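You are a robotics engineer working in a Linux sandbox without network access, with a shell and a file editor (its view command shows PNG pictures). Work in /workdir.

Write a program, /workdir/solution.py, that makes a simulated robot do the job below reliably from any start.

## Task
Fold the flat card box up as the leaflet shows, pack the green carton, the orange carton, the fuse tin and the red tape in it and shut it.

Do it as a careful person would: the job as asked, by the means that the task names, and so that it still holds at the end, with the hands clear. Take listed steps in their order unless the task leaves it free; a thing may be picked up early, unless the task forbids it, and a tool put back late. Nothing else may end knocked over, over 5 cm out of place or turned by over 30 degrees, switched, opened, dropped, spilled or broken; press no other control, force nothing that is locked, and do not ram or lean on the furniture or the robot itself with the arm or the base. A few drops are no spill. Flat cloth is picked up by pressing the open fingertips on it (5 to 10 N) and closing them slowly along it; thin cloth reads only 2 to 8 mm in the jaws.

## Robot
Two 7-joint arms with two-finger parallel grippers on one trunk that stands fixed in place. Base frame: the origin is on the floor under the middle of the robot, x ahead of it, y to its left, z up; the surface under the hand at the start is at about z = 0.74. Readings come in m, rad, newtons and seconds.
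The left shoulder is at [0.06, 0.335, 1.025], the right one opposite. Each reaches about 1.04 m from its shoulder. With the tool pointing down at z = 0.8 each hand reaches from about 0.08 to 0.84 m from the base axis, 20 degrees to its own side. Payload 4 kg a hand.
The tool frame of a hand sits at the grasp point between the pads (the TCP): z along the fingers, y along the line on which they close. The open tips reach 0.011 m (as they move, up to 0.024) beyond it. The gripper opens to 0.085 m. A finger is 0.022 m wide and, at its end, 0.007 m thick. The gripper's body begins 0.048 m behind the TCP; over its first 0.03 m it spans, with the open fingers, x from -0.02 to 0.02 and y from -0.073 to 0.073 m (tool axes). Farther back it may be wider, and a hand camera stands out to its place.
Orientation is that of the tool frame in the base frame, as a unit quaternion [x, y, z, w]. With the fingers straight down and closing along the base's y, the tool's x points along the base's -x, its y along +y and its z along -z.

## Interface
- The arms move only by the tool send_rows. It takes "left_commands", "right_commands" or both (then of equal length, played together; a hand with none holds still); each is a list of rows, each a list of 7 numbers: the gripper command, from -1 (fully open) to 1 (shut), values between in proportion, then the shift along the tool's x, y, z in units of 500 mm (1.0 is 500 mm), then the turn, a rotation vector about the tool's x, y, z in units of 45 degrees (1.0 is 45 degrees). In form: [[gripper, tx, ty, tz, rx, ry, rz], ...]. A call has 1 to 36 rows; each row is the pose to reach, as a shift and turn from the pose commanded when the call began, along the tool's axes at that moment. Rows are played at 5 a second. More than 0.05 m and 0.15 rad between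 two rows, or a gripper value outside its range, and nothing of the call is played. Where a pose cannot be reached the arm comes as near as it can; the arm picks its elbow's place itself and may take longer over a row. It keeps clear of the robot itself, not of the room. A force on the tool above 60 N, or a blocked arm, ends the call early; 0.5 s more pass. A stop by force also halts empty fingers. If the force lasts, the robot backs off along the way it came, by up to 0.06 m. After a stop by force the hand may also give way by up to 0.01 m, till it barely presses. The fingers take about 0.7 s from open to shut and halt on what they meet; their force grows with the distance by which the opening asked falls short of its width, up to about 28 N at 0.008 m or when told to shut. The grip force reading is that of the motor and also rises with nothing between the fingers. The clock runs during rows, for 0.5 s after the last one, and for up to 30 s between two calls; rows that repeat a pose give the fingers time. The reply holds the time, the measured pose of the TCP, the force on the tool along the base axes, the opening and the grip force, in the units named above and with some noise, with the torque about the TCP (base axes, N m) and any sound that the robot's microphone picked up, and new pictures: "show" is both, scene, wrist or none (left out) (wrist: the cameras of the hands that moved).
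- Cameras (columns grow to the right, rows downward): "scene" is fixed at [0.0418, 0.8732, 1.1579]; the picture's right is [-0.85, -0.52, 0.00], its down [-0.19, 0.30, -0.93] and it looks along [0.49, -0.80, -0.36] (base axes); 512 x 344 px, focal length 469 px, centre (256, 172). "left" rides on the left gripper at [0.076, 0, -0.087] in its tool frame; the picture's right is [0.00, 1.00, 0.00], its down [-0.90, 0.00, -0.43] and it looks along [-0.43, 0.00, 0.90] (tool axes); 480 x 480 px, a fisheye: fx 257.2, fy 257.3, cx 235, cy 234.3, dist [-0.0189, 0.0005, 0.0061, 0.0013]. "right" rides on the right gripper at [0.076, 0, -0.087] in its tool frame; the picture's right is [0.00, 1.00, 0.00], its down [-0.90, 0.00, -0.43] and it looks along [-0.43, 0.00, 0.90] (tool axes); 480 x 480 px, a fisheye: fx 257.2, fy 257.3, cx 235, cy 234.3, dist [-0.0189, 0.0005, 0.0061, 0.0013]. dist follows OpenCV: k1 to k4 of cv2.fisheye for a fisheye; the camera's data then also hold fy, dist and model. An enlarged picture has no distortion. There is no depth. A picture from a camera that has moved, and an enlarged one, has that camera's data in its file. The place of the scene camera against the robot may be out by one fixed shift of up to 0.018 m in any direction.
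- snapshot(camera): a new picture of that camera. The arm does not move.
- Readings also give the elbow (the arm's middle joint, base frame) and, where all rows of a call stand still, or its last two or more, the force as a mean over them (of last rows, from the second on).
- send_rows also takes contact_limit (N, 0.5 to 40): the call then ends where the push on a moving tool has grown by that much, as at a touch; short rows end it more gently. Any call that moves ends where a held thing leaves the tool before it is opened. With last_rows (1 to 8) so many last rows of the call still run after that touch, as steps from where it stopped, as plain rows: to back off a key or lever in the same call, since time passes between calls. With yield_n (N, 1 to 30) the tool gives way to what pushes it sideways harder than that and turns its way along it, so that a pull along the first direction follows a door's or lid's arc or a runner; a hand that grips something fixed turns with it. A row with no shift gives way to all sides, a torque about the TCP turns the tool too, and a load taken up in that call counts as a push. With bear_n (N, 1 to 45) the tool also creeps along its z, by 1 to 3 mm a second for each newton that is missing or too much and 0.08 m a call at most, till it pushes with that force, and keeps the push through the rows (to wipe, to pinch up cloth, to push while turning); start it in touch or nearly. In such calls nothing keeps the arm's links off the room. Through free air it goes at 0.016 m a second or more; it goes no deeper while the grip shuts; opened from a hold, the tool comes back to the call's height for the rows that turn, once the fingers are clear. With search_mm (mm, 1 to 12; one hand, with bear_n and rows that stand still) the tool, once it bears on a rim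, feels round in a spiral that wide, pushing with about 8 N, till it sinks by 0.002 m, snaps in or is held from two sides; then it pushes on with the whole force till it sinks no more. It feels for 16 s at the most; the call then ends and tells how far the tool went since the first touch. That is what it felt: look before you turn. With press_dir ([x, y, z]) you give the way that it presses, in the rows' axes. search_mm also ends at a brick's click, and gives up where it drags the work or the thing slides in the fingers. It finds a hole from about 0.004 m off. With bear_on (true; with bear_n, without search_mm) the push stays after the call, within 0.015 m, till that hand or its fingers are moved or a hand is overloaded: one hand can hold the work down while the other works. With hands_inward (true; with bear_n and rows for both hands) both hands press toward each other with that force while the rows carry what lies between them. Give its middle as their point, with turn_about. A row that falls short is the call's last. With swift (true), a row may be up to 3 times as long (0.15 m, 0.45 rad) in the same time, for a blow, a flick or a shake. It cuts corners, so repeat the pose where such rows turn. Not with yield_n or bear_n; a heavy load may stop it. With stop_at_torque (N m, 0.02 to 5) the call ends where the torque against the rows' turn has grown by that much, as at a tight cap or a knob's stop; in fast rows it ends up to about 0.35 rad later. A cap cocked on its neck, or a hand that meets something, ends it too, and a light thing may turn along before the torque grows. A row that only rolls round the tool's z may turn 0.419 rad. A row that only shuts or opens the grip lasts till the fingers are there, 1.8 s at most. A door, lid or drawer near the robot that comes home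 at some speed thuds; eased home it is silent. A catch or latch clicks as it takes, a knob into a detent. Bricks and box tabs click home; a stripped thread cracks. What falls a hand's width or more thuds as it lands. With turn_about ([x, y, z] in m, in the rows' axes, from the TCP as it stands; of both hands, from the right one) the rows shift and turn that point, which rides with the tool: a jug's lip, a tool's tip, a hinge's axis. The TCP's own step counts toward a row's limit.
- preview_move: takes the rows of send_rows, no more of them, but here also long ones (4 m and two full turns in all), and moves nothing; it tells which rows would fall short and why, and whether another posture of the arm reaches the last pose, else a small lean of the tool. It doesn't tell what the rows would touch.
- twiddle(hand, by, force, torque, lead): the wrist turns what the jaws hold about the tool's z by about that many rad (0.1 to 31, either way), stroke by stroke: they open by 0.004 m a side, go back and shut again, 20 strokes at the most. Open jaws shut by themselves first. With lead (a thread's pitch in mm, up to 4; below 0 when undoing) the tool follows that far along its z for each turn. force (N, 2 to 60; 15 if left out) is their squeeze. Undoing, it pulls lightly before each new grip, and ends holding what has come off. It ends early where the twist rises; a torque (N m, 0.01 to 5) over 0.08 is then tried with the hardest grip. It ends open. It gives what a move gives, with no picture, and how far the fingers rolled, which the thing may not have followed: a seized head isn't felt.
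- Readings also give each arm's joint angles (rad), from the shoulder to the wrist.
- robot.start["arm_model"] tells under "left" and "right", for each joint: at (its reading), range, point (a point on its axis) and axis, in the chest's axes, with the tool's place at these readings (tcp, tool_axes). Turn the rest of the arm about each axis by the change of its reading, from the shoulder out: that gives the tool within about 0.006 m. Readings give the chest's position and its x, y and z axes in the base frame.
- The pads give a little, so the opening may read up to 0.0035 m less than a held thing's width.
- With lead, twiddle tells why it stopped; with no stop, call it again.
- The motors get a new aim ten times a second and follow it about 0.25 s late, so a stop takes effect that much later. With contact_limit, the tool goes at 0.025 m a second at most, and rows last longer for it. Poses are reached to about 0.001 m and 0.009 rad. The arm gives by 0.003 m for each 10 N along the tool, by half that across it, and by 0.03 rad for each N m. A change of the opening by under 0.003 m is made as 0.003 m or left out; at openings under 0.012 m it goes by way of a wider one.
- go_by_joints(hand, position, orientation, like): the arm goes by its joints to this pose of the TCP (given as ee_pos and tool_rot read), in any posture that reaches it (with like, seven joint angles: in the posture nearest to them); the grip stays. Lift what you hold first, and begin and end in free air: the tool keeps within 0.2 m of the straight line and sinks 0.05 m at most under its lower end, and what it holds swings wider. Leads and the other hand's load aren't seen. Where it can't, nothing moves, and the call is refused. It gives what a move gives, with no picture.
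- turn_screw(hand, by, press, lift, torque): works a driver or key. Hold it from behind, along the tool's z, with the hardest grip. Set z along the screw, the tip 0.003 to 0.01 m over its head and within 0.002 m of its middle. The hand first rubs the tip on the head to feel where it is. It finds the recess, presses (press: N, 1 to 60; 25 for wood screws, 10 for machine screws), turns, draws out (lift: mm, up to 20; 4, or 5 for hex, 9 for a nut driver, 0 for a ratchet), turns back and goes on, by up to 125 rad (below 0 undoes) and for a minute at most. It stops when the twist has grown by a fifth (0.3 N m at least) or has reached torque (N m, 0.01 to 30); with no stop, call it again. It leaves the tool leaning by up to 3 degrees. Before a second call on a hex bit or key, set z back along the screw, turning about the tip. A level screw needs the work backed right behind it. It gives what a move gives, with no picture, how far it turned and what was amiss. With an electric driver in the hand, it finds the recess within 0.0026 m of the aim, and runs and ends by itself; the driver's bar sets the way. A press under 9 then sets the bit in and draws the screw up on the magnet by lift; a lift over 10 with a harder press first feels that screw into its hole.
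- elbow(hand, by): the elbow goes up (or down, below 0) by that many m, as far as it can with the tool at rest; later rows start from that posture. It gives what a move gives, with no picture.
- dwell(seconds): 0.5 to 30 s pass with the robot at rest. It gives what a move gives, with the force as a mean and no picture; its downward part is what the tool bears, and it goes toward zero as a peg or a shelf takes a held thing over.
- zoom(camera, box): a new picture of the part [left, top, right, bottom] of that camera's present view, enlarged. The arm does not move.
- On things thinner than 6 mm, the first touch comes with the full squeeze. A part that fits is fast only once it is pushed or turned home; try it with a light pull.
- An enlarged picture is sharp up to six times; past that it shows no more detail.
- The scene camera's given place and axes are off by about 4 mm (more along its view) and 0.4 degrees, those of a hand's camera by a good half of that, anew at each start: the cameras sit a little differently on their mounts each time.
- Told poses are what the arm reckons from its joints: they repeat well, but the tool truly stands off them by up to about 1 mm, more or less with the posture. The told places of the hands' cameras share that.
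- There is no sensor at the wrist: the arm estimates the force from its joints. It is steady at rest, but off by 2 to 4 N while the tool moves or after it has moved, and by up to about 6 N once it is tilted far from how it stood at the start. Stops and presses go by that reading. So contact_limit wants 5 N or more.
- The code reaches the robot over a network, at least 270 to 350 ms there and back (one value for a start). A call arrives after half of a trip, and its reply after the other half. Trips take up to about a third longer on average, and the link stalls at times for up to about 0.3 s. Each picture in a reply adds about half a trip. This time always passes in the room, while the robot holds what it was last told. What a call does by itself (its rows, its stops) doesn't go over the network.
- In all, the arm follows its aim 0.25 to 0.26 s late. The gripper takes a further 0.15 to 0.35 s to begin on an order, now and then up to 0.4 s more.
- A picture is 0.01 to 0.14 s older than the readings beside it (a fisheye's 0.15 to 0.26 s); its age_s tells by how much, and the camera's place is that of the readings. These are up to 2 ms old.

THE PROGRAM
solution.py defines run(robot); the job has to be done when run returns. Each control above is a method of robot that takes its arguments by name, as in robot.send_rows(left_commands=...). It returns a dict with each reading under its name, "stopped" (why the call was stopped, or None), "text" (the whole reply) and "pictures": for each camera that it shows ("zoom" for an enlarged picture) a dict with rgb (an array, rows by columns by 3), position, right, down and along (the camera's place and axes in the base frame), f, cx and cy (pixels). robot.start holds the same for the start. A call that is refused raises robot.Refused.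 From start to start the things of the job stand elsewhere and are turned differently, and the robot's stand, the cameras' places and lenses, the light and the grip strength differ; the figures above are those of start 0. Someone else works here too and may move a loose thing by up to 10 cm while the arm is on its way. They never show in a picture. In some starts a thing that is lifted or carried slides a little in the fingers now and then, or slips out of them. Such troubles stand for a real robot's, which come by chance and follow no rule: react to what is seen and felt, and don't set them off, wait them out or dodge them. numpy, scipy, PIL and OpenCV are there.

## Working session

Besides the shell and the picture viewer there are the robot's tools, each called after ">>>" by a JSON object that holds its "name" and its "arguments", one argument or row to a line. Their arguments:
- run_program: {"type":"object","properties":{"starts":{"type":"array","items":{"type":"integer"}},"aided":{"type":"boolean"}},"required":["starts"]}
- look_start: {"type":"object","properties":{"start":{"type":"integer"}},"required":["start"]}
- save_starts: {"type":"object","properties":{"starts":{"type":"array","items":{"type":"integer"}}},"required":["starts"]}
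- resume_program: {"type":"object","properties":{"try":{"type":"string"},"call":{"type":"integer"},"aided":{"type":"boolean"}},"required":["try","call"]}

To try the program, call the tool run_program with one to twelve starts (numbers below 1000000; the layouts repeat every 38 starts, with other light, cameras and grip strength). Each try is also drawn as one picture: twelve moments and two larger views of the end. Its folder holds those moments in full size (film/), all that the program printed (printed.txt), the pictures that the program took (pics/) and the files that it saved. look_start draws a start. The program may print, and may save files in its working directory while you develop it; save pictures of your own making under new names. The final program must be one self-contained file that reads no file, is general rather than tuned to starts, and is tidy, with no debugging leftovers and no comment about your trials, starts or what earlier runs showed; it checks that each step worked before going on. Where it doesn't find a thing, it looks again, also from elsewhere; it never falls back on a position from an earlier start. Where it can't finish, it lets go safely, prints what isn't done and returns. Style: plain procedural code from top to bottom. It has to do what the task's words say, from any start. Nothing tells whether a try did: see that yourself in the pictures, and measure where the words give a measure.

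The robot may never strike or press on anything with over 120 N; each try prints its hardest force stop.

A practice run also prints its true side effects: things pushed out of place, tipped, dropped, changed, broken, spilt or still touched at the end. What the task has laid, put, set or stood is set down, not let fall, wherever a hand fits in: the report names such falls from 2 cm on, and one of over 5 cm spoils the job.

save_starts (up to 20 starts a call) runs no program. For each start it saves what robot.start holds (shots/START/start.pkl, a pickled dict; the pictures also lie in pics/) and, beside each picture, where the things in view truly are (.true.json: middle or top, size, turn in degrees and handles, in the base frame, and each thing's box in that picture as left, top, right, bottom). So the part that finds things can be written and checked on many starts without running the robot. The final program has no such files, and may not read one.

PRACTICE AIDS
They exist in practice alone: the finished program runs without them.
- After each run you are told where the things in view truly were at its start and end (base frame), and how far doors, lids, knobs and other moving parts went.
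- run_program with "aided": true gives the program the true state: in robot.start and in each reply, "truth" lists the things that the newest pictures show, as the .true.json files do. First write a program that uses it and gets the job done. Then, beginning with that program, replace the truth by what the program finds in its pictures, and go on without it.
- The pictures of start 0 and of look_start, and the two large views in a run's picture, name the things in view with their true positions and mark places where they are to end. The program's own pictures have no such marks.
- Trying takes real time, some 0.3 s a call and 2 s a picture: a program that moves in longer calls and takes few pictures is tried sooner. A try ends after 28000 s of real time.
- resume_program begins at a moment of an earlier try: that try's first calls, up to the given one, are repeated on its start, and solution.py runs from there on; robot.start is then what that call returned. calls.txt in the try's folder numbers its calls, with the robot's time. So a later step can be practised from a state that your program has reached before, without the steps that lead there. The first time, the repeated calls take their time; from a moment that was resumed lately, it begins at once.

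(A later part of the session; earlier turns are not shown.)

```bash
cd /workdir && cat src/d_motion.py src/e_fold.py
```

```text
# ---------------------------------------------------------------- motion

def measured(hand):
    return np.array(S.reply[hand + '_ee_pos']), Rotation.from_quat(S.reply[hand + '_tool_rot']).as_matrix()


def other(hand):
    return HANDS[hand == 'left']


def lean(toward, angle, camera_way):
    """Tool axes with the fingers down, the wrist leant toward a level direction and the camera on one side."""
    z = -rising(unit(toward), 90 - angle)
    x = unit(camera_way - z * (camera_way @ z))
    return np.column_stack([x, np.cross(z, x), z])


def jaw_way(axes, toward):
    """The line on which the jaws close, pointing roughly this way."""
    return axes[:, 1] * np.sign(axes[:, 1] @ toward)


def pose(point, axes, opening=0., squeeze=False):
    """The hand's aim (TCP, axes, grip) that has the middle between the fingertips at a point."""
    beyond = np.sqrt(0.0575 ** 2 - (opening / 2 - 0.0055) ** 2) - 0.0332
    return point - axes[:, 2] * beyond, axes, 1. if squeeze else 1 - 2 * opening / STROKE


def shifted(aim, by):
    return (aim[0] + by, *aim[1:])


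def within_reach(hand, points, axes):
    """These tool axes, leant toward the shoulder as far as it takes to reach the points."""
    for _ in range(25):
        spans = np.array(points) - axes[:, 2] * WRIST - SHOULDER[hand]
        longest = max(spans, key=np.linalg.norm)
        if np.linalg.norm(longest) < REACH:
            break
        axes = turn(np.cross(longest, UP), 1) @ axes
    return axes


def blend(a, b, share):
    swing = Rotation.from_matrix(a[1].T @ b[1]).as_rotvec()
    return a[0] + (b[0] - a[0]) * share, a[1] @ Rotation.from_rotvec(swing * share).as_matrix(), b[2]


def row_for(start, aim):
    swing = Rotation.from_matrix(start[1].T @ aim[1]).as_rotvec()
    return [float(v) for v in (aim[2], *(aim[0] - start[0]) @ start[1] / 0.5, *swing / (np.pi / 4))]


def move_hands(paths, step=0.04, swing=0.13, rest=0, carrying=False, **options):
    """Moves hands through lists of aims of equal length. Tells whether a touch ended the move."""
    rows, S.last_hand = [{hand: S.aim[hand] for hand in paths}], list(paths)[-1]
    for aims in zip(*paths.values()):
        start, aims = rows[-1], dict(zip(paths, aims))
        count = max(max(np.linalg.norm(aim[0] - start[hand][0]) / step,
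                        Rotation.from_matrix(start[hand][1].T @ aim[1]).magnitude() / swing)
                    for hand, aim in aims.items())
        rows += [{hand: blend(start[hand], aim, share) for hand, aim in aims.items()}
                 for share in np.linspace(0, 1, int(count) + 2)[1:]]
    rows = rows[1:] + rows[-1:] * rest
    while rows:
        commands = {hand + '_commands': [row_for(S.aim[hand], row[hand]) for row in rows[:36]] for hand in paths}
        S.reply = S.robot.send_rows(**commands, **options)
        stopped, text = S.reply['stopped'] or '', S.reply['text']
        at_row = re.search(r'row (\d+)', stopped)
        played = min(int(at_row.group(1)) if at_row else 36, len(rows))
        S.aim.update(rows[played - 1])
        rows, S.clicked = rows[played:], S.clicked or 'click' in text
        shortfalls = [float(gap) for gap in re.findall(r'short by ([\d.]+) m', text)]
        if stopped or shortfalls or 'bear_n' in options:
            for hand in paths:
                settle(hand)
        require(max(shortfalls, default=0) < 0.015, 'a pose is out of reach')
        if 'left the tool' in stopped:
            if carrying:
                raise Failed('the thing slipped out of the fingers')
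        elif stopped:
            if 'contact_limit' in options:
                return True
            raise Failed(stopped)
    return False


def move(hand, *aims, **options):
    return move_hands({hand: aims}, **options)


def press(hand, newtons, rows, aside=0., **options):
    """Presses straight down from where the hand is."""
    aim = shifted(S.aim[hand], aside)
    move(hand, aim, rest=rows, bear_n=newtons, press_dir=list(-UP @ aim[1]), **options)


def settle(hand):
    """In free air: takes the hand's measured pose as the one that its next rows start from."""
    S.aim[hand] = (*measured(hand), S.aim[hand][2])


def rise(hand, height, **options):
    gap = TABLE + height - S.aim[hand][0][2]
    if gap > 0.003:
        move(hand, shifted(S.aim[hand], UP * gap), rest=1, **options)
        settle(hand)


def heading(way):
    return np.degrees(np.arctan2(way[1], way[0]))


def roll_to(hand, aim):
    """The turn about the vertical that brings a hand to an aim and leaves its last joint far from its stops."""
    def twist(point, axes, grip):
        return heading(axes[:, 0]) - heading(point - axes[:, 2] * WRIST - SHOULDER[hand])

    joint = -OWN_SIDE[hand][1] * np.degrees(S.reply[hand + '_joint angles'][6])
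    turns = np.round((joint + twist(*aim) - twist(*S.aim[hand])) / 360)
    return heading(aim[1][:, 0]) - heading(S.aim[hand][1][:, 0]) - 360 * turns


def travel(goals, height=0.13, **options):
    """Takes hands up, then across to above their goals, rolling the way that their wrists allow."""
    paths = {}
    for hand, (point, axes, grip) in goals.items():
        rise(hand, height, **options)
        roll = roll_to(hand, (point, axes, grip))
        above = np.array([*point[:2], max(point[2], TABLE + height)])
        ways = [(blend(S.aim[hand], (above, turn(UP, -roll) @ axes, grip), share), share)
                for share in (0.25, 0.5, 0.75, 1)]
        paths[hand] = [(aim[0], turn(UP, roll * share) @ aim[1], grip) for aim, share in ways]
    move_hands(paths, rest=1, **options)
    for hand in goals:
        settle(hand)


def set_jaws(hand, opening):
    move(hand, (*S.aim[hand][:2], 1 - 2 * opening / STROKE), rest=4)


def tuck_elbow():
    """Swings the right elbow inward, since the room's wall is close on that side. The hand must be in free air."""
    joints = S.reply['right_joint angles']
    if joints[2] < 0.3:
        try:
            S.reply = S.robot.go_by_joints(
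                hand='right', position=S.reply['right_ee_pos'], orientation=S.reply['right_tool_rot'],
                like=[1., 0.6, 0.9, 1.5, -0.4, 1.3, joints[6]])
        except S.robot.Refused:
            S.reply = S.robot.elbow(hand='right', by=0.2)
        settle('right')


def overhead(hand, spot, roll=None):
    """The aim from which a hand's camera looks down on the table under a spot."""
    way = OWN_SIDE[hand] if roll is None else level(roll)
    point = spot - way * 0.035
    return pose(point, within_reach(hand, [point], lean(way, 0, way)), STROKE)


def parked(hand, y):
    """Where a hand waits while the other works at this y."""
    y = max(y + OWN_SIDE[hand][1] * 0.33, min(-0.3, y - 0.27))
    return pose(np.array([0.45, y, TABLE + 0.24]), lean(OWN_SIDE[hand], 5, OWN_SIDE[hand]), STROKE)


def hover(hand, spot, roll=None, height=0.13):
    """Takes a hand's camera over a spot; the other hand goes out of the way."""
    y = S.box['y'] if S.box else spot[1]
    travel({other(hand): parked(other(hand), y), hand: overhead(hand, spot, roll)}, height)
    tuck_elbow()


# ---------------------------------------------------------------- looking

def take_view(hand):
    return make_view(hand, S.robot.snapshot(camera=hand)['pictures'][hand])


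def find_blank(views):
    """Whether these pictures show the flat blank anywhere on the table."""
    box = refine(search({**FLAT, 'x': 0.5, 'y': 0.08, 'yaw': 0}, views, 0.26), views)
    found = max(support(box, view) for view in views) > 0.5
    S.box = box if found else None
    return found


def calibrate():
    """Looks at the blank with each camera turned four ways, to learn how the cameras sit on their mounts."""
    views = []
    for hand, y, order in (('left', max(S.box['y'], 0), 1), ('right', min(S.box['y'], 0.1), -1)):
        for roll, height in ((270, 0.2), (330, 0.12), (390, 0.2), (450, 0.12))[::order]:
            hover(hand, np.array([np.clip(S.box['x'], 0.42, 0.54), y, TABLE + height]), roll, 0.1)
            views.append(take_view(hand))
    S.box = refine(S.box, views, calibrate=True)
    return min(support(S.box, view) for view in views) > 0.6


def survey():
    """Finds the blank and the goods."""
    for spot in (None, (0.48, 0.1), (0.45, 0.25), (0.5, -0.05)):
        S.box, S.mount_error = None, {hand: np.zeros(6) for hand in HANDS}
        if spot:
            hover('left', np.array([*spot, TABLE + 0.27]))
        views = [take_view('left')] if spot else [make_view(hand, S.robot.start['pictures'][hand]) for hand in HANDS]
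        if find_blank(views) and calibrate():
            break
    else:
        raise Failed('the flat box is not to be seen')
    S.goods = spot_goods(make_view('right', S.robot.start['pictures']['right']))
    for name in GOODS:
        if name not in S.goods:
            find_good(name)
    S.goods_edge = max(good.foot[1] for good in S.goods.values()) + 0.07


def look_at_box(hand, panels=()):
    """Finds the box in a new picture, and how these panels are folded. Gives the picture, or None if it fails."""
    view = take_view(hand)
    box, sure = fit_box(S.box, view, panels)
    if sure < 0.7:
        moved, sure_moved = fit_box(search(S.box, [view], 0.2), view, panels)
        if sure_moved > sure + 0.1:
            box, sure = moved, sure_moved
    if sure < 0.5:
        return None
    S.box = {**box, 'yaw': (box['yaw'] + 180) % 360 - 180}
    return view


def box_stayed(hand):
    """Takes a last look before a hand goes down, and tells whether the box is still where it was."""
    before = S.box
    require(look_at_box(hand), 'the box is not where it was')
    gap = np.hypot(S.box['x'] - before['x'], S.box['y'] - before['y']) + abs(S.box['yaw'] - before['yaw']) / 600
    if gap < 0.005:
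        S.box.update({key: (S.box[key] + before[key]) / 2 for key in ('x', 'y', 'yaw')})
    return gap < 0.012


def inspect(hand, panels=(), y=0., height=0.13):
    """Looks at the box from above; from higher up and with the other camera if need be."""
    for hand, height in ((hand, height), (hand, 0.25), (other(hand), 0.25)):
        hover(hand, box_point(0, y, height + 0.02), height=min(height, 0.2))
        view = look_at_box(hand, panels)
        if view:
            return view
    raise Failed('the box is not to be seen')


def look_at_goods():
    """Notes the goods that the right hand's camera shows, and gives their names."""
    seen = spot_goods(take_view('right'))
    S.goods.update(seen)
    return set(seen)


def find_good(name):
    """Looks for one of the goods from place after place."""
    y = min(S.box['y'], 0.1)
    for x, y, roll in ((0.45, y - 0.22, 360), (0.52, y - 0.03, 270), (0.4, -0.3, 420), (0.56, -0.25, 300),
                       (0.38, y, 330), (0.58, y, 390)):
        hover('right', np.array([x, y, TABLE + 0.2]), roll)
        if name in look_at_goods():
            return
    raise Failed(f'the {name} is not to be seen')


# ---------------------------------------------------------------- folding

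def hold_down(holder, x, y, against=(0, 0)):
    """One hand presses the blank onto the table, braced against the push that the other will give."""
    side = OWN_SIDE[holder]
    axes, spot = lean(side, 25, side), box_point(x, y, CARD)
    waiting = pose(spot - side * 0.17 + UP * 0.13, lean(side, -5, -side), STROKE)
    travel({holder: pose(spot + UP * 0.11, axes), other(holder): waiting})
    require(box_stayed(holder), 'the box has moved')
    move(holder, pose(box_point(x, y, CARD + 0.006), axes))
    press(holder, 27, 7, bear_on=True)
    strain = (np.array(S.reply[holder + '_ft_force']) - 3 * box_way(*against)) * (1, 1, 0)
    press(holder, 27, 3, strain * 0.0006, bear_on=True)


def pry_up(hand, hinge, way, length, camera_way, effort):
    """Bends a flat panel up by pushing on its edge with the pad of one open finger."""
    axes = lean(way, 5, camera_way)
    pad = jaw_way(axes, way) * STROKE / 2

    def at(out, up):
        return pose(hinge + way * out + UP * up - pad, axes, STROKE)

    def pad_place():
        point, now = measured(hand)
        return point + jaw_way(now, way) * STROKE / 2 + now[:, 2] * 0.011 - hinge

    travel({hand: at(length + 0.009, 0.08)})
    move(hand, at(length + 0.009, 0.006), rest=1)
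    move(hand, at(length + 0.009, -0.003), step=0.002, contact_limit=6)
    table = np.clip(pad_place()[2] - 0.0005, -0.002, 0.0003)
    move(hand, at(length - 0.007, table), step=0.003, rest=3)
    bite = 0.0085 + 0.002 * effort
    radius = pad_place() @ way - bite
    move(hand, *(at(radius * cos(a), table + (radius + 0.55 * bite) * sin(a)) for a in np.linspace(0, 55, 10)),
         step=0.004, rest=1)
    move(hand, at((length + 0.004) * cos(55), (length + 0.002) * sin(55)), at(length + 0.012, length * 0.9),
         step=0.006)
    move(hand, at(length + 0.012, 0.05), rest=1)


def fold_over(hand, hinge, way, length, camera_way, tilt, top, newtons):
    """Gets the shut fingers under a raised panel and folds it past where it is to stay, as card springs back."""
    outside = hinge + way * (length + 0.012)
    axes = within_reach(hand, [outside + way * 0.007], lean(way, tilt, camera_way))
    back = jaw_way(axes, way)

    def at(point):
        return pose(point + back * 0.0065, axes)

    def on(angle):
        along, normal = rising(way, angle), rising(way, angle - 90)
        point = hinge + (UP + normal) * CARD / 2 + along * length
        point += np.interp(angle, (110, 150), (0.011, 0.005)) * (axes[:, 2] if normal @ axes[:, 2] > 0 else -along)
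        point += normal * 0.013 * max(0, -back @ normal)
        return at(np.array([*point[:2], max(point[2], TABLE + 0.005)]))

    move(hand, at(outside + UP * 0.06), rest=3)
    move(hand, at(outside + UP * 0.005), rest=1)
    move(hand, *map(on, np.linspace(18, top, 18)), step=0.01)
    if newtons:
        probe('top')
        press(hand, newtons, 20)
        probe('pressed')
        S.aim[hand] = shifted(S.aim[hand], -UP * newtons * 0.0004)
    free = 0.55 * top - 8
    move(hand, *map(on, np.linspace(top, free, 6)), shifted(on(free), UP * 0.04), step=0.015)


def fold_panel(worker, name, along, tilt, top, newtons, effort):
    """Folds up a panel that lies at the rim of the blank, working `along` its crease from the box's middle."""
    _, (x, y), crease, outline = PANELS[name]
    length = max(np.dot(outline, (x, y))) - crease
    mine = OWN_SIDE[worker][1]
    if x:
        hold_down(other(worker), -0.02 * x, along - 0.045 * mine, (-x, 0))
        hinge, camera_way = box_point(x * crease, along), box_way(0, mine)
    else:
        hold_down(other(worker), 0, crease - 0.1, (0, -y))
        hinge, camera_way = box_point(along, y * crease), box_way(1, 0)
    if S.box[name] < 30:
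        pry_up(worker, hinge, box_way(x, y), length, camera_way, effort)
    fold_over(worker, hinge, box_way(x, y), length, camera_way, tilt, top, newtons)


def side_worker():
    """The hand that can best work on a side wall, as the blank lies."""
    return 'left' if S.box['yaw'] < 8 else 'right'


def fold_side(side, effort):
    """Leaflet step 2: a side wall up."""
    worker = side_worker()
    fold_panel(worker, side + ' side', 0.025 * OWN_SIDE[worker][1], 10, 155, 24 + 6 * effort, effort)


def side_stands(side):
    inspect(side_worker(), [side + ' side'])
    return S.box[side + ' side'] > 82


def slide_box(hand, grasp, camera_way, route):
    """Pinches a standing wall at a point of the box frame and slides the box through places (x, y, yaw)."""
    def at(height, opening):
        return pose(box_point(*grasp, height), lean(box_way(*camera_way), 0, box_way(*camera_way)), opening)

    travel({hand: at(0.1, 0.04), other(hand): parked(other(hand), S.box['y'])})
    require(box_stayed(hand), 'the box has moved')
    move(hand, at(0.07, 0.04), rest=1)
    require(not move(hand, at(0.018, 0.04), step=0.01, contact_limit=10), 'the fingers met the wall from above')
    move(hand, at(0.018, 0), rest=4)
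    require(S.reply[hand + '_width'] > 0.0005, 'the fingers missed the wall')
    path, here = [], np.array([S.box[key] for key in ('x', 'y', 'yaw')])
    for place in route:
        for x, y, yaw in np.linspace(here, place, 2 + int(abs(place[2] - here[2]) / 5))[1:]:
            S.box.update(x=x, y=y, yaw=yaw)
            path.append(at(0.019, 0))
        here = place
    move(hand, *path, at(0.018, 0), step=0.015, swing=0.06, rest=1)
    set_jaws(hand, 0.04)
    inspect(hand)


def place_box():
    """Once a wall stands to hold it by, keeps the box where both hands reach it, its front toward the goods.

    With its front wall up it goes nearer to the goods, which makes room for the work on its lid.
    """
    def is_there():
        return np.hypot(S.box['x'] - WORK_X, S.box['y'] - y) < 0.02 and abs(S.box['yaw']) < 6

    standing = [side for side in SIDES if S.box[side + ' side'] > 75]
    front_up = S.box['front wall'] > 80
    y = max(S.goods_edge + 0.135, 0.04) if front_up else np.clip(S.goods_edge + 0.215, 0.09, 0.15)
    if not standing or S.box['back wall'] > 50 or is_there():
        return
    if front_up:
        slide_box('right', (0, -0.0785), (1, 0), [(WORK_X, y, 0)])
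    else:
        hand, turning = side_worker(), (min(S.box['x'] - 0.02, WORK_X), max(y, S.box['y'] - 0.04))
        slide_box(hand, (SIDES[standing[0]] * 0.0965, 0), (0, OWN_SIDE[hand][1]),
                  [(*turning, S.box['yaw']), (*turning, 0), (WORK_X, y, 0)])
    require(is_there(), 'the box is not where the hands can work on it')


def push_ear(hand, side, end, top):
    """Sweeps the shut fingers round a corner of the box, folding the ear there in.

    Only the fingertips touch at the end, low down, so that the side wall is not bent outward.
    """
    x, y = SIDES[side], ENDS[end]
    first = S.box[f'{side} {end} ear'] - 30
    outside = lean(box_way(0, y), 5, box_way(0, y))
    outside = within_reach(hand, [box_point(x * 0.15, y * 0.11)], outside)

    def on(angle):
        share = np.clip((angle - 60) / 80, 0, 1)
        axes = blend((0, outside), (0, lean(box_way(-3 * x, y), 15, box_way(0, y)), 0), share)[1]
        normal = box_way(x * cos(angle), y * sin(angle))
        clearance = abs(normal @ axes[:, 0]) * 0.011 + abs(normal @ axes[:, 1]) * (0.01 - 0.003 * share) + CARD / 2
        touch = box_point(x * (0.0965 - 0.036 * sin(angle)), y * (0.0785 + 0.036 * cos(angle)), 0.009)
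        return pose(touch + normal * clearance, axes)

    travel({hand: on(first)}, 0.11)
    move(hand, on(first))
    move(hand, *map(on, np.linspace(first, top, 22)), step=0.012, rest=1)
    probe('ear')
    move(hand, *map(on, np.linspace(top, 70, 6)), shifted(on(70), UP * 0.06), step=0.02)


def fold_ears(end, top, enough, effort):
    """Leaflet step 3: the two ears at one end in, pushed to `top` so that they stay at `enough` degrees."""
    worker = 'left' if end == 'back' else 'right'
    hold_down(other(worker), 0, -0.028 * ENDS[end])
    for side in ('right', 'left'):
        if not effort or S.box[f'{side} {end} ear'] < enough + 3:
            push_ear(worker, side, end, top + 5 * effort)


def ears_in(end, top, enough):
    ears = [f'{side} {end} ear' for side in SIDES]
    inspect('left' if end == 'back' else 'right', ears)
    return min(S.box[ear] for ear in ears) >= enough


def crease_front(effort):
    """Rolls the inner wall over with the shut fingers, so that it keeps a bend at the top of the front wall."""
    hold_down('left', 0, 0.025, (0, 0.7))
    out, across = box_way(0, -1), box_way(1, 0)
    hinge = box_point(0, -0.0815)

    def at(point, tilt):
        axes = lean(out, tilt, across)
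        return pose(np.array([*point[:2], max(point[2], TABLE + 0.006)]) + jaw_way(axes, out) * 0.0065, axes)

    def on(wall, roll, radius):
        return (hinge + UP * CARD / 2 + rising(out, wall) * 0.045 + rising(out, wall + max(roll - 20, 0)) * 0.006
                + rising(out, wall + roll) * radius + rising(out, wall + roll - 90) * CARD / 2)

    if S.box['wall top'] < 20:
        pry_up('right', box_point(0, -0.1295), out, 0.0483, across, effort)
    move('right', at(hinge + out * 0.11 + UP * 0.06, 20), rest=3)
    move('right', at(hinge + out * 0.11, 20), rest=1)
    move('right', *(at(on(8 * t, 15 + 60 * t, 0.044) - rising(out, 70) * 0.009, 20) for t in np.linspace(0, 1, 8)),
         step=0.01)
    move('right', *(at(on(8, 80 + 55 * t, 0.031), 20 - 15 * t) for t in np.linspace(0, 1, 9)), step=0.006, rest=1)
    probe('roll')
    move('right', at(on(8, 100, 0.031), 10), at(on(8, 60, 0.033), 20), at(hinge + out * 0.085 + UP * 0.06, 20),
         step=0.012)


def front_creased():
    inspect('right', ['front wall'], -0.04)
    return S.box['wall top'] > 48


def jaws_at(inward, height, tilt, opening, squeeze=False):
    """The right hand astride the front wall, with the tip of its outer pad at this place from the wall's crease."""
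    axes = lean(box_way(0, -1), tilt, box_way(1, 0))
    point = box_point(0, inward - 0.0815, height) + jaw_way(axes, box_way(0, 1)) * opening / 2
    return pose(point, axes, opening, squeeze)


def roll_front():
    """Raises the front wall with one finger while the other folds the inner wall down into the slots."""
    def astride(height, tilt, opening, squeeze=False):
        return jaws_at(-CARD / 2 - max(0, (0.047 - height) * np.tan(np.radians(-tilt))), height, tilt, opening, squeeze)

    def following(angle, sink=0.):
        inward = 0.006 + 0.036 * sin(angle) + CARD / 2 * (1 + cos(angle))
        inner = 0.0463 - 0.036 * cos(angle) + CARD / 2 * sin(angle)
        outer = min(0.036, inner)
        return jaws_at(-CARD / 2, outer - sink, np.degrees(np.arctan2(inner - outer, inward)),
                       np.hypot(inward, inner - outer))

    rise('right', 0.12)
    move('right', jaws_at(-0.075, 0.1, 25, STROKE), rest=3)
    settle('right')
    require(not move('right', jaws_at(-0.065, 0.007, 25, STROKE), step=0.01, contact_limit=12),
            'the inner wall is in the way')
    move('right', jaws_at(-0.048, 0.005, 25, STROKE),
         *(jaws_at(-0.036 * cos(a), 0.036 * sin(a), 25 + a / 3.6, STROKE) for a in np.linspace(20, 90, 8)),
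         step=0.006, rest=1)
    probe('up')
    move('right', *(jaws_at(0, 0.036, 50, opening) for opening in np.linspace(STROKE, 0.044, 5)), rest=2)
    move('right', *map(following, np.linspace(125, 90, 6)))
    move('right', *(following(a, (90 - a) / 7000) for a in np.linspace(90, 55, 8)), rest=1)
    probe('d4')
    move('right', *(astride(0.022 - 0.014 * t, -7 * t, 0.038 - 0.008 * t) for t in np.linspace(0, 1, 8)), rest=1)
    probe('d5')
    move('right', astride(0.014, -7, 0.027, True), rest=4)
    probe('d6')
    for tilt, opening in ((0, 0.009), (-6, 0.011), (-14, 0.015)):
        move('right', astride(0.014, tilt, opening, True), swing=0.03, rest=2)
        probe('tilt%d' % tilt)
    move('right', astride(0.014, 0, 0.009, True), swing=0.05)
    set_jaws('right', 0.03)


def seat_front():
    """Presses the top of the rolled front wall down, which drives the tabs home."""
    axes = lean(box_way(0, -1), 0, box_way(1, 0))
    rise('right', 0.11)
    move('right', pose(box_point(0, -0.0765, 0.08), axes), rest=3)
    move('right', pose(box_point(0, -0.0765, 0.054), axes))
    press('right', 22, 10)


def lock_front(effort):
    """Leaflet steps 4 and 5: the front wall up, rolled over the ears, and its tabs into the slots."""
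    hold_down('left', 0, 0.025, (0, 0.7))
    S.clicked = False
    roll_front()
    if S.clicked:
        seat_front()


def front_locked():
    inspect('right', ['front wall'])
    return abs(S.box['front wall'] - 90) < 8 and S.box['wall top'] + S.box['inner wall'] > 170


def fold_wing(side, effort):
    """Leaflet step 7: a wing of the lid in."""
    fold_panel('left', side + ' lid wing', 0.215, 10, 160, 15 + 6 * effort, effort)


def wing_in(side):
    inspect('left', [side + ' lid wing'], 0.2)
    return S.box[side + ' lid wing'] > 88


def fold_flap(effort):
    """Leaflet step 7: the lid's flap, creased only lightly so that its spring will hold the lid shut."""
    fold_panel('left', 'lid flap', 0, 20, 97, 0, effort)


def flap_creased():
    inspect('left', ['lid flap'], 0.2)
    return S.box['lid flap'] > 35


def behind_lid(wall, lid, tilt, depth):
    """The left fingertips on the outside of the lid, `depth` from its front crease."""
    back = box_way(0, 1)
    axes, normal = lean(back, tilt, back), rising(back, wall + lid - 90)
    point = (box_point(0, 0.0815, CARD / 2) + rising(back, wall) * 0.0445 + rising(back, wall + lid) * 0.152
             - rising(back, max(wall + lid, 90 - tilt)) * depth)
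    point += normal * (CARD / 2 + 0.022 * max(0, -axes[:, 0] @ normal))
    return pose(point + axes[:, 0] * 0.011, axes)


def get_behind_lid(aim):
    outside = shifted(aim, box_way(0, 0.05))
    travel({'left': outside}, 0.2)
    move('left', outside, aim)


def raise_back(effort):
    """Leaflet step 6: the back wall up. The lid is lifted by a wing, so that the fingers get under it."""
    hold_down('right', 0, -0.03)
    across, back, hinge = box_way(1, 0), box_way(0, 1), box_point(0, 0.0815, CARD / 2)

    def on_wing(angle, opening, clear=0.):
        slant, swing = turn(back, S.box['left lid wing'] - 90), turn(across, angle)
        axes = slant @ lean(back, 25, back)
        point = back * 0.14 - across * 0.0925 + slant @ UP * 0.014 - axes[:, 2] * clear
        return pose(hinge + swing @ point, swing @ axes, opening)

    if S.box['back wall'] < 12:
        travel({'left': on_wing(0, 0.035, 0.06)})
        move('left', on_wing(0, 0.035, 0.05), on_wing(0, 0.035))
        move('left', on_wing(0, 0), rest=4)
        move('left', *(on_wing(a, 0) for a in (*np.linspace(0, 50, 10), 40, 30, 22)), step=0.015)
        move('left', on_wing(22, 0.035), rest=3)
        move('left', on_wing(22, 0.035, 0.06))
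        probe('lifted')
    get_behind_lid(behind_lid(12, 0, 45, 0.025))
    move('left', *(behind_lid(a, 0, 45, 0.045 - (a - 20) / 3500) for a in np.linspace(20, 93, 22)), step=0.012, rest=1)
    probe('raised')
    move('left', *(behind_lid(a, 0, 45, 0.025) for a in np.linspace(90, 30, 8)), step=0.03)
    move('left', shifted(S.aim['left'], back * 0.05))


def back_raised():
    inspect('right', ['back wall'], 0.05, 0.2)
    return S.box['back wall'] > 24
```

```bash
cd /workdir && cat src/f_pack.py src/g_run.py dev.py
```

```text
# ---------------------------------------------------------------- packing

def best_grip(name):
    """The hand's roll and the width across which to take one of the goods, and the room beside it for a finger."""
    good, (length, width, _) = S.goods[name], GOODS[name]['size']
    walls = [box_point(*(sign * np.array(point))) for sign in (-1, 1) for share in np.linspace(-1, 1, 25)
             for point in ((0.0965, 0.08 * share), (0.0965 * share, 0.08))]
    around = np.vstack([walls, *(near.foot + rim(key, [near.yaw])[0][0] for key, near in S.goods.items() if key != name)])
    if 'carton' in name:
        ways = [(good.yaw, width), (good.yaw + 90, length)]
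    else:
        ways = [(roll, width) for roll in sorted(range(-75, 105, 15), key=abs)]
    grips = []
    for roll, across in ways:
        x, y, _ = abs((around - good.foot) @ turn(UP, roll)).T
        grips.append(((roll - 280) % 180 + 280, across, min(y[x < 0.016] - across / 2, default=1)))
    return max(grips, key=lambda grip: min(grip[2], 0.026))


def lower(aim, by):
    """Feels the right hand's way down to an aim and a little farther. Tells how high above the aim it touched."""
    move('right', shifted(aim, UP * by), step=0.015, rest=1, carrying=S.held is not None)
    move('right', shifted(aim, -UP * 0.012), step=0.004, contact_limit=6, carrying=S.held is not None)
    return measured('right')[0][2] - aim[0][2]


def take(name):
    """Grips one of the goods, lightly. Tells the width in the jaws and whether it is held end to end."""
    for _ in range(4):
        if name not in S.goods:
            find_good(name)
        foot, (roll, across, room) = S.goods[name].foot, best_grip(name)
        opening = across + np.clip(room - 0.01, 0.006, min(0.022, STROKE - across))
        axes = lean(level(roll), 0, level(roll))
        travel({'right': pose(foot + UP * 0.075, axes, opening)}, 0.09)
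        move('right', pose(foot + UP * 0.075, axes, opening), rest=1)
        tuck_elbow()
        if name not in look_at_goods():
            del S.goods[name]
        elif np.linalg.norm((S.goods[name].foot - foot)[:2]) < 0.012 and best_grip(name)[2] < room + 0.004:
            break
    else:
        raise Failed(f'the {name} does not stay in sight')
    good = S.goods.pop(name)
    if 'carton' in name:
        axes = turn(UP, (good.yaw - roll + 45) % 90 - 45) @ axes
    foot = np.array([*good.foot[:2], min(good.foot[2], TABLE + 0.008)])
    touch = lower(pose(foot, axes, opening), 0.045)
    require(touch + foot[2] < TABLE + 0.016, f'a finger came down on top of something at the {name}')
    length, width, height = GOODS[name]['size']
    for width in (across, height) if 'carton' in name and across == width else (across,):
        grasp = pose(foot + UP * (touch + 0.004), axes, width - SQUEEZE)
        move('right', (*grasp[:2], S.aim['right'][2]), grasp, rest=5)
        if abs(S.reply['right_width'] - width) < 0.6 * SQUEEZE:
            S.held = grasp
            return width, 'carton' in name and across == length
    raise Failed(f'the fingers missed the {name}')


def still_held():
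    return S.reply['right_width'] > (1 - S.held[2]) * STROKE / 2 + 0.35 * SQUEEZE


def carry_to(aim):
    travel({'right': aim}, 0.085, carrying=True, step=0.03, swing=0.1)
    require(still_held(), 'the thing slipped out of the fingers')


def release():
    opening, S.held = S.reply['right_width'] + 0.009, None
    set_jaws('right', opening)
    rise('right', 0.09)


def pack(name, effort):
    """Takes one of the goods from where it lies and sets it down at its place in the box."""
    def place():
        way = box_way(0, 1) if end_on or 'carton' not in name else box_way(1, 0)
        return pose(box_point(*GOODS[name]['place'], CARD + 0.004), lean(way, 0, way), width - SQUEEZE)

    width, end_on = take(name)
    carry_to(place())
    if not box_stayed('right'):
        carry_to(place())
    require(lower(place(), 0.03) < 0.014, f'something is in the way of the {name}')
    release()


def is_in_box(name):
    """Whether one of the goods was last seen at its place, clear of the lid's flap and wings."""
    if name not in S.goods:
        return False
    good = S.goods[name]
    middle = ((good.foot - box_point(0, 0)) @ turn(UP, S.box['yaw']))[:2]
    x, y, _ = rim(name, [good.yaw - S.box['yaw']])[0][0].T
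    return (np.linalg.norm(middle - GOODS[name]['place']) < 0.016
            and max(abs(x + middle[0])) < 0.087 and max(abs(y + middle[1])) < 0.066)


def packed(name):
    S.goods.update(spot_goods(inspect('right')))
    if name not in S.goods:
        find_good(name)
    return is_in_box(name)


# ---------------------------------------------------------------- shutting

def on_flap(gape, flap, push):
    """The right fingertips on the outside of the flap of a lid that is `gape` degrees from shut."""
    back = box_way(0, 1)
    axes = lean(-back, 25, box_way(1, 0))
    point = (box_point(0, 0.0815, 0.0459) + rising(back, 180 - gape) * 0.152 + rising(back, 180 - gape + flap) * 0.023
             + rising(back, 90 - gape + flap) * (CARD / 2 - push))
    return pose(point - jaw_way(axes, back) * 0.0065, axes)


def swing_lid():
    """The left hand swings the lid over from where it stands, while the right keeps the box from sliding."""
    def pushing(wall, lid):
        return behind_lid(wall, lid, 45 - lid / 9, 0.075 - 0.015 * (wall - 35) / 55 - 0.012 * lid / 90)

    back, now = box_way(0, 1), min(S.box['back wall'] + S.box['lid'], 150)
    stop = pose(box_point(0, -0.089, 0.02), lean(-back, 35, box_way(1, 0)))
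    raising = [pushing(a, 0) for a in np.linspace(35, 90, 10) if a > now - 20]
    closing = [pushing(90, a) for a in np.linspace(0, 55, 10) if 90 + a > now - 20]
    travel({'right': shifted(stop, -back * 0.01)})
    move('right', shifted(stop, -back * 0.01), stop)
    get_behind_lid(behind_lid(now - 10, 0, 45, 0.025) if now < 55 else (raising + closing)[0])
    move('left', *raising, step=0.025)
    move('left', *closing, step=0.012)
    probe('lid55')
    move('right', shifted(stop, UP * 0.02 - back * 0.02), shifted(stop, UP * 0.04 - back * 0.06),
         shifted(stop, UP * 0.1 - back * 0.06))
    move('left', *(pushing(90, a) for a in (55, 62, 68)), step=0.012, rest=1)
    probe('lid68')


def shut_lid(effort):
    """Leaflet step 8: the right hand tucks the flap in and pushes the lid down; the left backs the back wall."""
    back, gaping = box_way(0, 1), S.box['back wall'] + S.box['lid'] < 166
    backing = pose(box_point(0, 0.093, 0.034), lean(back, 25, back))
    shut = pose(box_point(0, -0.055, 0.0495 - 0.001 * effort), lean(-back, 10, box_way(1, 0)))
    if gaping:
        swing_lid()
        move('right', on_flap(22, 50, -0.03), on_flap(22, 50, 0), on_flap(21, 56, 0.001), step=0.015, rest=1)
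        move('left', shifted(S.aim['left'], UP * 0.03 + back * 0.02))
    else:
        travel({'left': shifted(backing, back * 0.03), 'right': shifted(shut, -back * 0.035)})
    move('left', shifted(backing, back * 0.03 + UP * 0.06), shifted(backing, back * 0.03))
    move('left', backing, step=0.01)
    probe('backed')
    if gaping:
        move('right', *(on_flap(21 - 2 * t, 56 + 47 * t, 0.001 + 0.007 * t) for t in np.linspace(0, 1, 8)),
             step=0.006, rest=1)
        probe('fold')
        move('right', *(on_flap(gape, 103, 0.008) for gape in np.linspace(19, 11, 6)), step=0.006, rest=1)
        probe('tuck')
        move('right', on_flap(11, 103, -0.012), step=0.006)
        probe('free')
    move('right', shifted(shut, UP * 0.05 - back * 0.035), shifted(shut, UP * 0.045))
    move('right', shut, step=0.008, rest=2)
    probe('down')
    move('left', shifted(backing, back * 0.03))


def lid_shut():
    inspect('right', ['back wall'], 0, 0.2)
    return S.box['back wall'] + S.box['lid'] > 175


# ---------------------------------------------------------------- the job

def let_go():
    """After a failure: puts back what is still held, frees the fingers and lifts both hands."""
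    for hand in (S.last_hand, other(S.last_hand)):
        try:
            settle(hand)
            if hand == 'right' and S.held and still_held():
                carry_to(S.held)
                lower(S.held, 0.03)
                release()
            elif S.reply[hand + '_width'] > 0.0005:
                set_jaws(hand, min(S.reply[hand + '_width'] + 0.015, STROKE))
            rise(hand, 0.16, step=0.02)
        except Failed:
            settle(hand)
    S.held = None


def do(act, done, *what):
    """Tries a step, harder each time, until a look at the work shows it done."""
    effort, trouble = 0, 'it did not stay'
    for _ in range(5):
        try:
            place_box()
            act(*what, effort)
            effort = min(effort + 1, 2)
        except Failed as failure:
            trouble = failure
            let_go()
        if done(*what):
            return
    raise Failed(f'{act.__name__.replace("_", " ")} failed: {trouble}')


def fold_box():
    for side in ('left', 'right') if box_point(-0.15, 0)[0] > 0.3 else ('right', 'left'):
        do(fold_side, side_stands, side)
    do(fold_ears, ears_in, 'back', 165, 72)
    do(fold_ears, ears_in, 'front', 165, 76)
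    do(crease_front, front_creased)
    do(lock_front, front_locked)
    do(fold_ears, ears_in, 'back', 180, 88)
    for side in SIDES:
        do(fold_wing, wing_in, side)
    do(fold_flap, flap_creased)
    do(raise_back, back_raised)


def pack_goods():
    for name in [*GOODS, *GOODS]:
        if not is_in_box(name):
            do(pack, packed, name)
    require(all(map(is_in_box, GOODS)), 'not all of the goods lie in the box')


def run(robot):
    S.robot, S.reply, S.box, S.held, S.clicked, S.last_hand = robot, robot.start, None, None, False, 'right'
    S.aim = {hand: (*measured(hand), -1.) for hand in HANDS}
    undone = ['folding the box', 'packing the goods', 'shutting the lid']
    try:
        survey()
        fold_box()
        undone.pop(0)
        pack_goods()
        undone.pop(0)
        do(shut_lid, lid_shut)
        print('The box is folded, packed and shut.')
    except (Failed, robot.Refused) as trouble:
        let_go()
        print(f'Not done: {", ".join(undone)} ({trouble}).')


# ======== development only
import pickle,time
D=SimpleNamespace(T={},now={},n=0,probe=False,tag='',calls=0,keep=True)
def log(*a):
    open('log.txt','a').write(' '.join(str(np.round(x,4)) if isinstance(x,(np.ndarray,float)) else str(x) for x in a)+'\n')
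def absorb(r):
    if r.get('truth'): D.now={t['name'].replace('flat card box ',''):t for t in r['truth']}; D.T.update(D.now)
def true_box():
    T=D.now; b=D.T['flat card box']; x,y=b['centre'][:2]; yaw=b['yaw']
    if all(k in T for k in ('left side','right side','front wall','back wall')):
        p=[np.array(T[k]['pivot']) for k in ('left side','right side','front wall','back wall')]
        x,y=np.mean(p+[b['centre']],0)[:2]; e=unit(p[1]-p[0]); f=unit(p[3]-p[2]); yaw=np.degrees(np.arctan2(e[1]-f[0],e[0]+f[1]))
    return dict(x=x,y=y,yaw=yaw,**{k:D.T[k]['now'] if k in D.T else 0 for k in FLAT})
def short(k): return ''.join(w[0] for w in k.split()).upper() if ' ' in k else k
def berr():
    t=true_box(); return 'e(%.1f,%.1f,%.1f)'%((S.box['x']-t['x'])*1e3,(S.box['y']-t['y'])*1e3,(S.box['yaw']-t['yaw']+180)%360-180)
def show(tag):
    b=true_box(); old=getattr(D,'shown',{}); D.shown=b
    log(tag,' '.join('%s=%.0f'%(short(k),b[k]) for k in FLAT if abs(b[k]-old.get(k,0))>1.5))
def probe(tag):
    if not D.probe: return
    S.robot.snapshot(camera='scene'); h=S.last_hand
    p,R=measured(h); q=(p+R[:,2]*0.024-box_point(0,0))@turn(UP,S.box['yaw'])*1e3
    show('   .%s F%s w%.1f tip%s'%(tag,np.round(S.reply[h+'_ft_force']).astype(int),S.reply[h+'_width']*1e3,np.round(q).astype(int)))
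def take_view(hand):
    pic=S.robot.snapshot(camera=hand)['pictures'][hand]; D.n+=1
    if D.keep: pickle.dump(dict(hand=hand,pic=pic,truth=true_box(),T=D.T,seen=list(D.now),prior=S.box,tag=D.tag,mount=S.mount_error),open('look%03d.pkl'%D.n,'wb'))
    return make_view(hand,pic)
_fb=fit_box
def fit_box(box,view,panels):
    r=_fb(box,view,panels); D.sure.append('%.2f'%r[1]); return r
_lb=look_at_box
def look_at_box(hand,panels=()):
    D.sure=[]; v=_lb(hand,panels); t=true_box()
    names=[n for p in panels for n in states(p)[-1]]
    log('  look%d'%D.n,hand[0],'/'.join(D.sure),berr() if v else 'NOT SEEN','(%.3f,%.3f,%.0f)'%(t['x'],t['y'],t['yaw']) if not panels else '',' '.join('%s%.0f/%.0f'%(short(k),S.box[k],t[k]) for k in names))
    return v
_sg=spot_goods
def spot_goods(view):
    seen=_sg(view); o=[]
    for k,g in seen.items():
        t=D.T.get(k)
        if t: e=(g.foot-(*t['centre'][:2],t['foot_top_z'][0]))*1e3; o.append('%s%.2f(%.0f,%.0f,%.0f%s)%s'%(k[0].upper(),g.score,*e,';%.0f'%((g.yaw-t['yaw']+90)%180-90) if 'carton' in k else '','' if k in D.now else '?'))
    log('  goods%d'%D.n,*o,*['%s-tilt%d'%(k[0].upper(),D.T[k]['tilt']) for k in GOODS if k in D.T and D.T[k]['tilt']>3]); return seen
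_cal=calibrate
def calibrate():
    r=_cal(); log('cal',r,berr(),*[np.round(e,1).tolist() for e in S.mount_error.values()]); return r
_mh=move_hands
def move_hands(paths,**k):
    try: return _mh(paths,**k)
    finally:
        extra=[l for l in S.reply['text'].split('\n') if not l.startswith(('left_','right_','chest','clock')) and 'joints allow' not in l and 'stops so far' not in l and 'changed by as much' not in l and 'left the tool' not in l and l.strip() and not ('contact_limit' in k and 'stop' in l.lower())]
        e=S.reply['right_elbow'][1]; q=[S.reply[h+'_joint angles'][6] for h in HANDS]
        if e<-0.385 or max(np.abs(q))>2.95: log('     elbow',e,q)
        if extra: log('     >',' | '.join(extra)[:200])
_te=tuck_elbow
def tuck_elbow():
    a=S.reply['right_joint angles'][2],S.reply['right_elbow'][1]; c=D.calls; _te()
    if D.calls>c: log('     tuck',a,'->',S.reply['right_joint angles'][2],S.reply['right_elbow'][1])
_lo=lower
def lower(aim,by):
    r=_lo(aim,by); log('   touch %.1f'%(r*1e3),'F',S.reply['right_ft_force'][2],'w%.1f f%.0f'%(S.reply['right_width']*1e3,S.reply['right_finger_force'])); return r
_tk=take
def take(name):
    r=_tk(name); log('   took',r[1] or '','w%.1f f%.0f'%(S.reply['right_width']*1e3,S.reply['right_finger_force']),'roll %.0f'%(heading(S.aim['right'][1][:,0])%360)); return r
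_F=Failed.__init__
def _init(s,*a): log('  FAILED',*a,'call',D.calls); _F(s,*a)
Failed.__init__=_init
_do=do
def do(act,done,*what):
    D.tag=act.__name__; log(act.__name__,*what,'call',D.calls)
    def done2(*w):
        r=done(*w)
        if not r: log('  NOT DONE call',D.calls)
        return r
    _do(act,done2,*what)
class Counter:
    def __init__(s,r): s.r=r; s.start=r.start; s.Refused=r.Refused; absorb(r.start)
    def __getattr__(s,k):
        def f(**a):
            D.calls+=1; r=getattr(s.r,k)(**a); absorb(r); return r
        return f
_run=run
def run(robot):
    _run(Counter(robot)); show('end')
def resume(robot,calls,edge=-0.065,mount=None):
    D.calls=calls; robot=Counter(robot); S.robot=robot; S.goods_edge=edge; D.n=200; S.held=None; S.clicked=False; S.last_hand='right'; S.goods={}
    robot.snapshot(camera='scene'); S.reply=robot.dwell(seconds=0.5)
    S.aim={h:(*measured(h),1. if S.reply[h+'_width']<0.012 else float(np.clip(1-2*S.reply[h+'_width']/STROKE,-1,1))) for h in HANDS}
    S.mount_error={h:np.array(mount[k] if mount else np.zeros(6)) for k,h in enumerate(HANDS)}; S.box=true_box(); show('resume')
```

```bash
cd /workdir && ls runs | tail -15; for d in runs/040*; do echo $d; awk '/^crease_front/,/^fold_wing/' $d/log.txt | cut -c1-170; done | head -120
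```

```text
038_start13
038_start17
038_start33
039_start1
039_start21
039_start22
039_start30
039_start31
039_start6
040_start1
040_start10
040_start2
040_start22
040_start5
040_start6
runs/040_start1
crease_front call 127
  look21 l 0.72 e(0.5,-0.6,0.2) (0.510,0.087,1) 
  look22 r 0.77 e(0.4,0.7,0.3)  FW5/1 WT55/61 IW4/3
lock_front call 148
  look23 l 0.65/0.65 e(0.6,-0.5,0.4) (0.509,0.088,1) 
     > heard: click, click
  look24 r 0.95 e(0.7,0.6,0.2)  FW89/89 WT94/94 IW86/85
fold_ears back 180 88 call 174
  look25 r 0.92 e(0.5,-0.5,0.1) (0.510,0.088,1) 
  look26 r 0.94 e(0.4,0.5,0.5) (0.519,0.040,-0) 
  look27 r 0.91 e(0.6,0.2,0.4) (0.519,0.040,-0) 
  look28 l 0.89 e(0.6,0.5,0.4)  LBE96/95 RBE94/94
fold_wing left call 202
runs/040_start10
crease_front call 126
  look21 l 0.69/0.69 e(0.4,-2.5,0.2) (0.511,0.086,1) 
  look22 r 0.72 e(-0.4,0.6,-0.3)  FW5/1 WT56/57 IW4/9
lock_front call 147
  look23 l 0.59/0.58 e(0.6,-2.3,-0.2) (0.510,0.087,1) 
  look24 r 0.90 e(-0.4,-1.0,-0.0)  FW91/90 WT93/80 IW85/99
fold_ears back 180 88 call 169
  look25 r 0.84 e(-0.6,-0.8,-0.1) (0.509,0.088,1) 
     > heard: click, click
  look26 r 0.90 e(-0.4,-0.4,-0.2) (0.520,0.039,0) 
  look27 r 0.91 e(-0.4,0.8,-0.2) (0.520,0.039,0) 
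  look28 l 0.91 e(0.1,-1.4,-0.2)  LBE95/95 RBE95/95
fold_wing left call 197
runs/040_start2
crease_front call 147
  look23 l 0.80 e(0.4,0.0,0.1) (0.514,0.127,1) 
  look24 r 0.81 e(0.5,1.2,-0.1)  FW5/1 WT55/60 IW4/3
lock_front call 168
  look25 l 0.70 e(0.4,-0.3,0.1) (0.513,0.129,1) 
     > heard: click, click
  look26 r 0.93 e(0.7,0.2,0.1)  FW89/89 WT94/90 IW86/89
fold_ears back 180 88 call 194
  look27 r 0.92 e(1.5,0.1,0.2) (0.515,0.130,1) 
  look28 r 0.92 e(0.6,0.2,0.1) (0.519,0.049,0) 
  look29 r 0.90 e(0.1,-0.0,0.1) (0.519,0.049,0) 
  look30 l 0.94 e(0.4,1.3,0.1)  LBE96/96 RBE94/95
fold_wing left call 222
runs/040_start22
crease_front call 108
  look19 l 0.90 e(-0.1,-0.6,-0.1) (0.515,0.146,0) 
  look20 r 0.71 e(-0.0,0.7,0.0)  FW5/1 WT56/61 IW4/4
lock_front call 129
  look21 l 0.71 e(-0.3,-0.7,0.1) (0.514,0.146,0) 
     > heard: click, click
  look22 r 0.88 e(0.1,-0.0,0.2)  FW90/89 WT93/94 IW85/86
fold_ears back 180 88 call 156
  look23 r 0.85 e(0.1,-0.4,0.2) (0.517,0.146,0) 
  look24 r 0.87 e(0.2,0.2,-0.1) (0.519,0.088,0) 
  look25 r 0.89 e(-0.2,0.4,-0.1) (0.519,0.088,0) 
  look26 l 0.91 e(-0.6,0.1,0.0)  LBE99/95 RBE95/96
fold_wing left call 184
runs/040_start5
crease_front call 107
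  look19 l 0.81 e(1.0,-2.2,0.5) (0.515,0.115,1) 
  look20 r 0.74 e(2.0,0.4,0.5)  FW5/1 WT55/60 IW4/4
lock_front call 128
  look21 l 0.71 e(0.7,-2.5,0.6) (0.513,0.117,1) 
     > heard: click, click
  look22 r 0.92 e(2.3,-1.1,0.6)  FW91/89 WT93/91 IW85/88
fold_ears back 180 88 call 154
  look23 r 0.79 e(2.9,-2.0,0.7) (0.515,0.117,1) 
  look24 r 0.91 e(2.3,-1.7,0.7) (0.516,0.041,0) 
  look25 r 0.86 e(2.4,-1.0,0.7) (0.516,0.041,0) 
  look26 l 0.97 e(0.5,-0.9,0.5)  LBE2/97 RBE94/95
  NOT DONE call 182
  look27 r 0.81 e(2.2,-0.9,0.5) (0.515,0.039,0) 
  look28 l 0.95 e(0.6,-0.6,0.4)  LBE99/100 RBE94/95
fold_wing left call 195
runs/040_start6
crease_front call 105
  look19 l 0.78 e(-0.8,-0.7,0.6) (0.515,0.149,0) 
  look20 r 0.71 e(0.0,1.1,0.6)  FW5/1 WT56/60 IW4/4
lock_front call 126
  look21 l 0.73 e(-0.7,-0.4,0.6) (0.514,0.150,0) 
     > heard: click, click
  look22 r 0.93 e(0.3,-0.3,0.7)  FW91/89 WT93/92 IW85/88
fold_ears back 180 88 call 152
  look23 r 0.84 e(1.2,-1.1,0.8) (0.515,0.151,0) 
  look24 r 0.94 e(0.6,-0.5,0.7) (0.518,0.107,0) 
  look25 r 0.86 e(0.7,1.1,0.7) (0.518,0.107,0) 
  look26 l 0.94 e(-1.0,0.0,0.7)  LBE0/96 RBE93/94
  NOT DONE call 180
  look27 r 0.79 e(0.4,2.3,0.9) (0.516,0.106,1) 
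  look28 l 0.92 e(-0.9,0.2,0.7)  LBE98/99 RBE94/94
fold_wing left call 193
```

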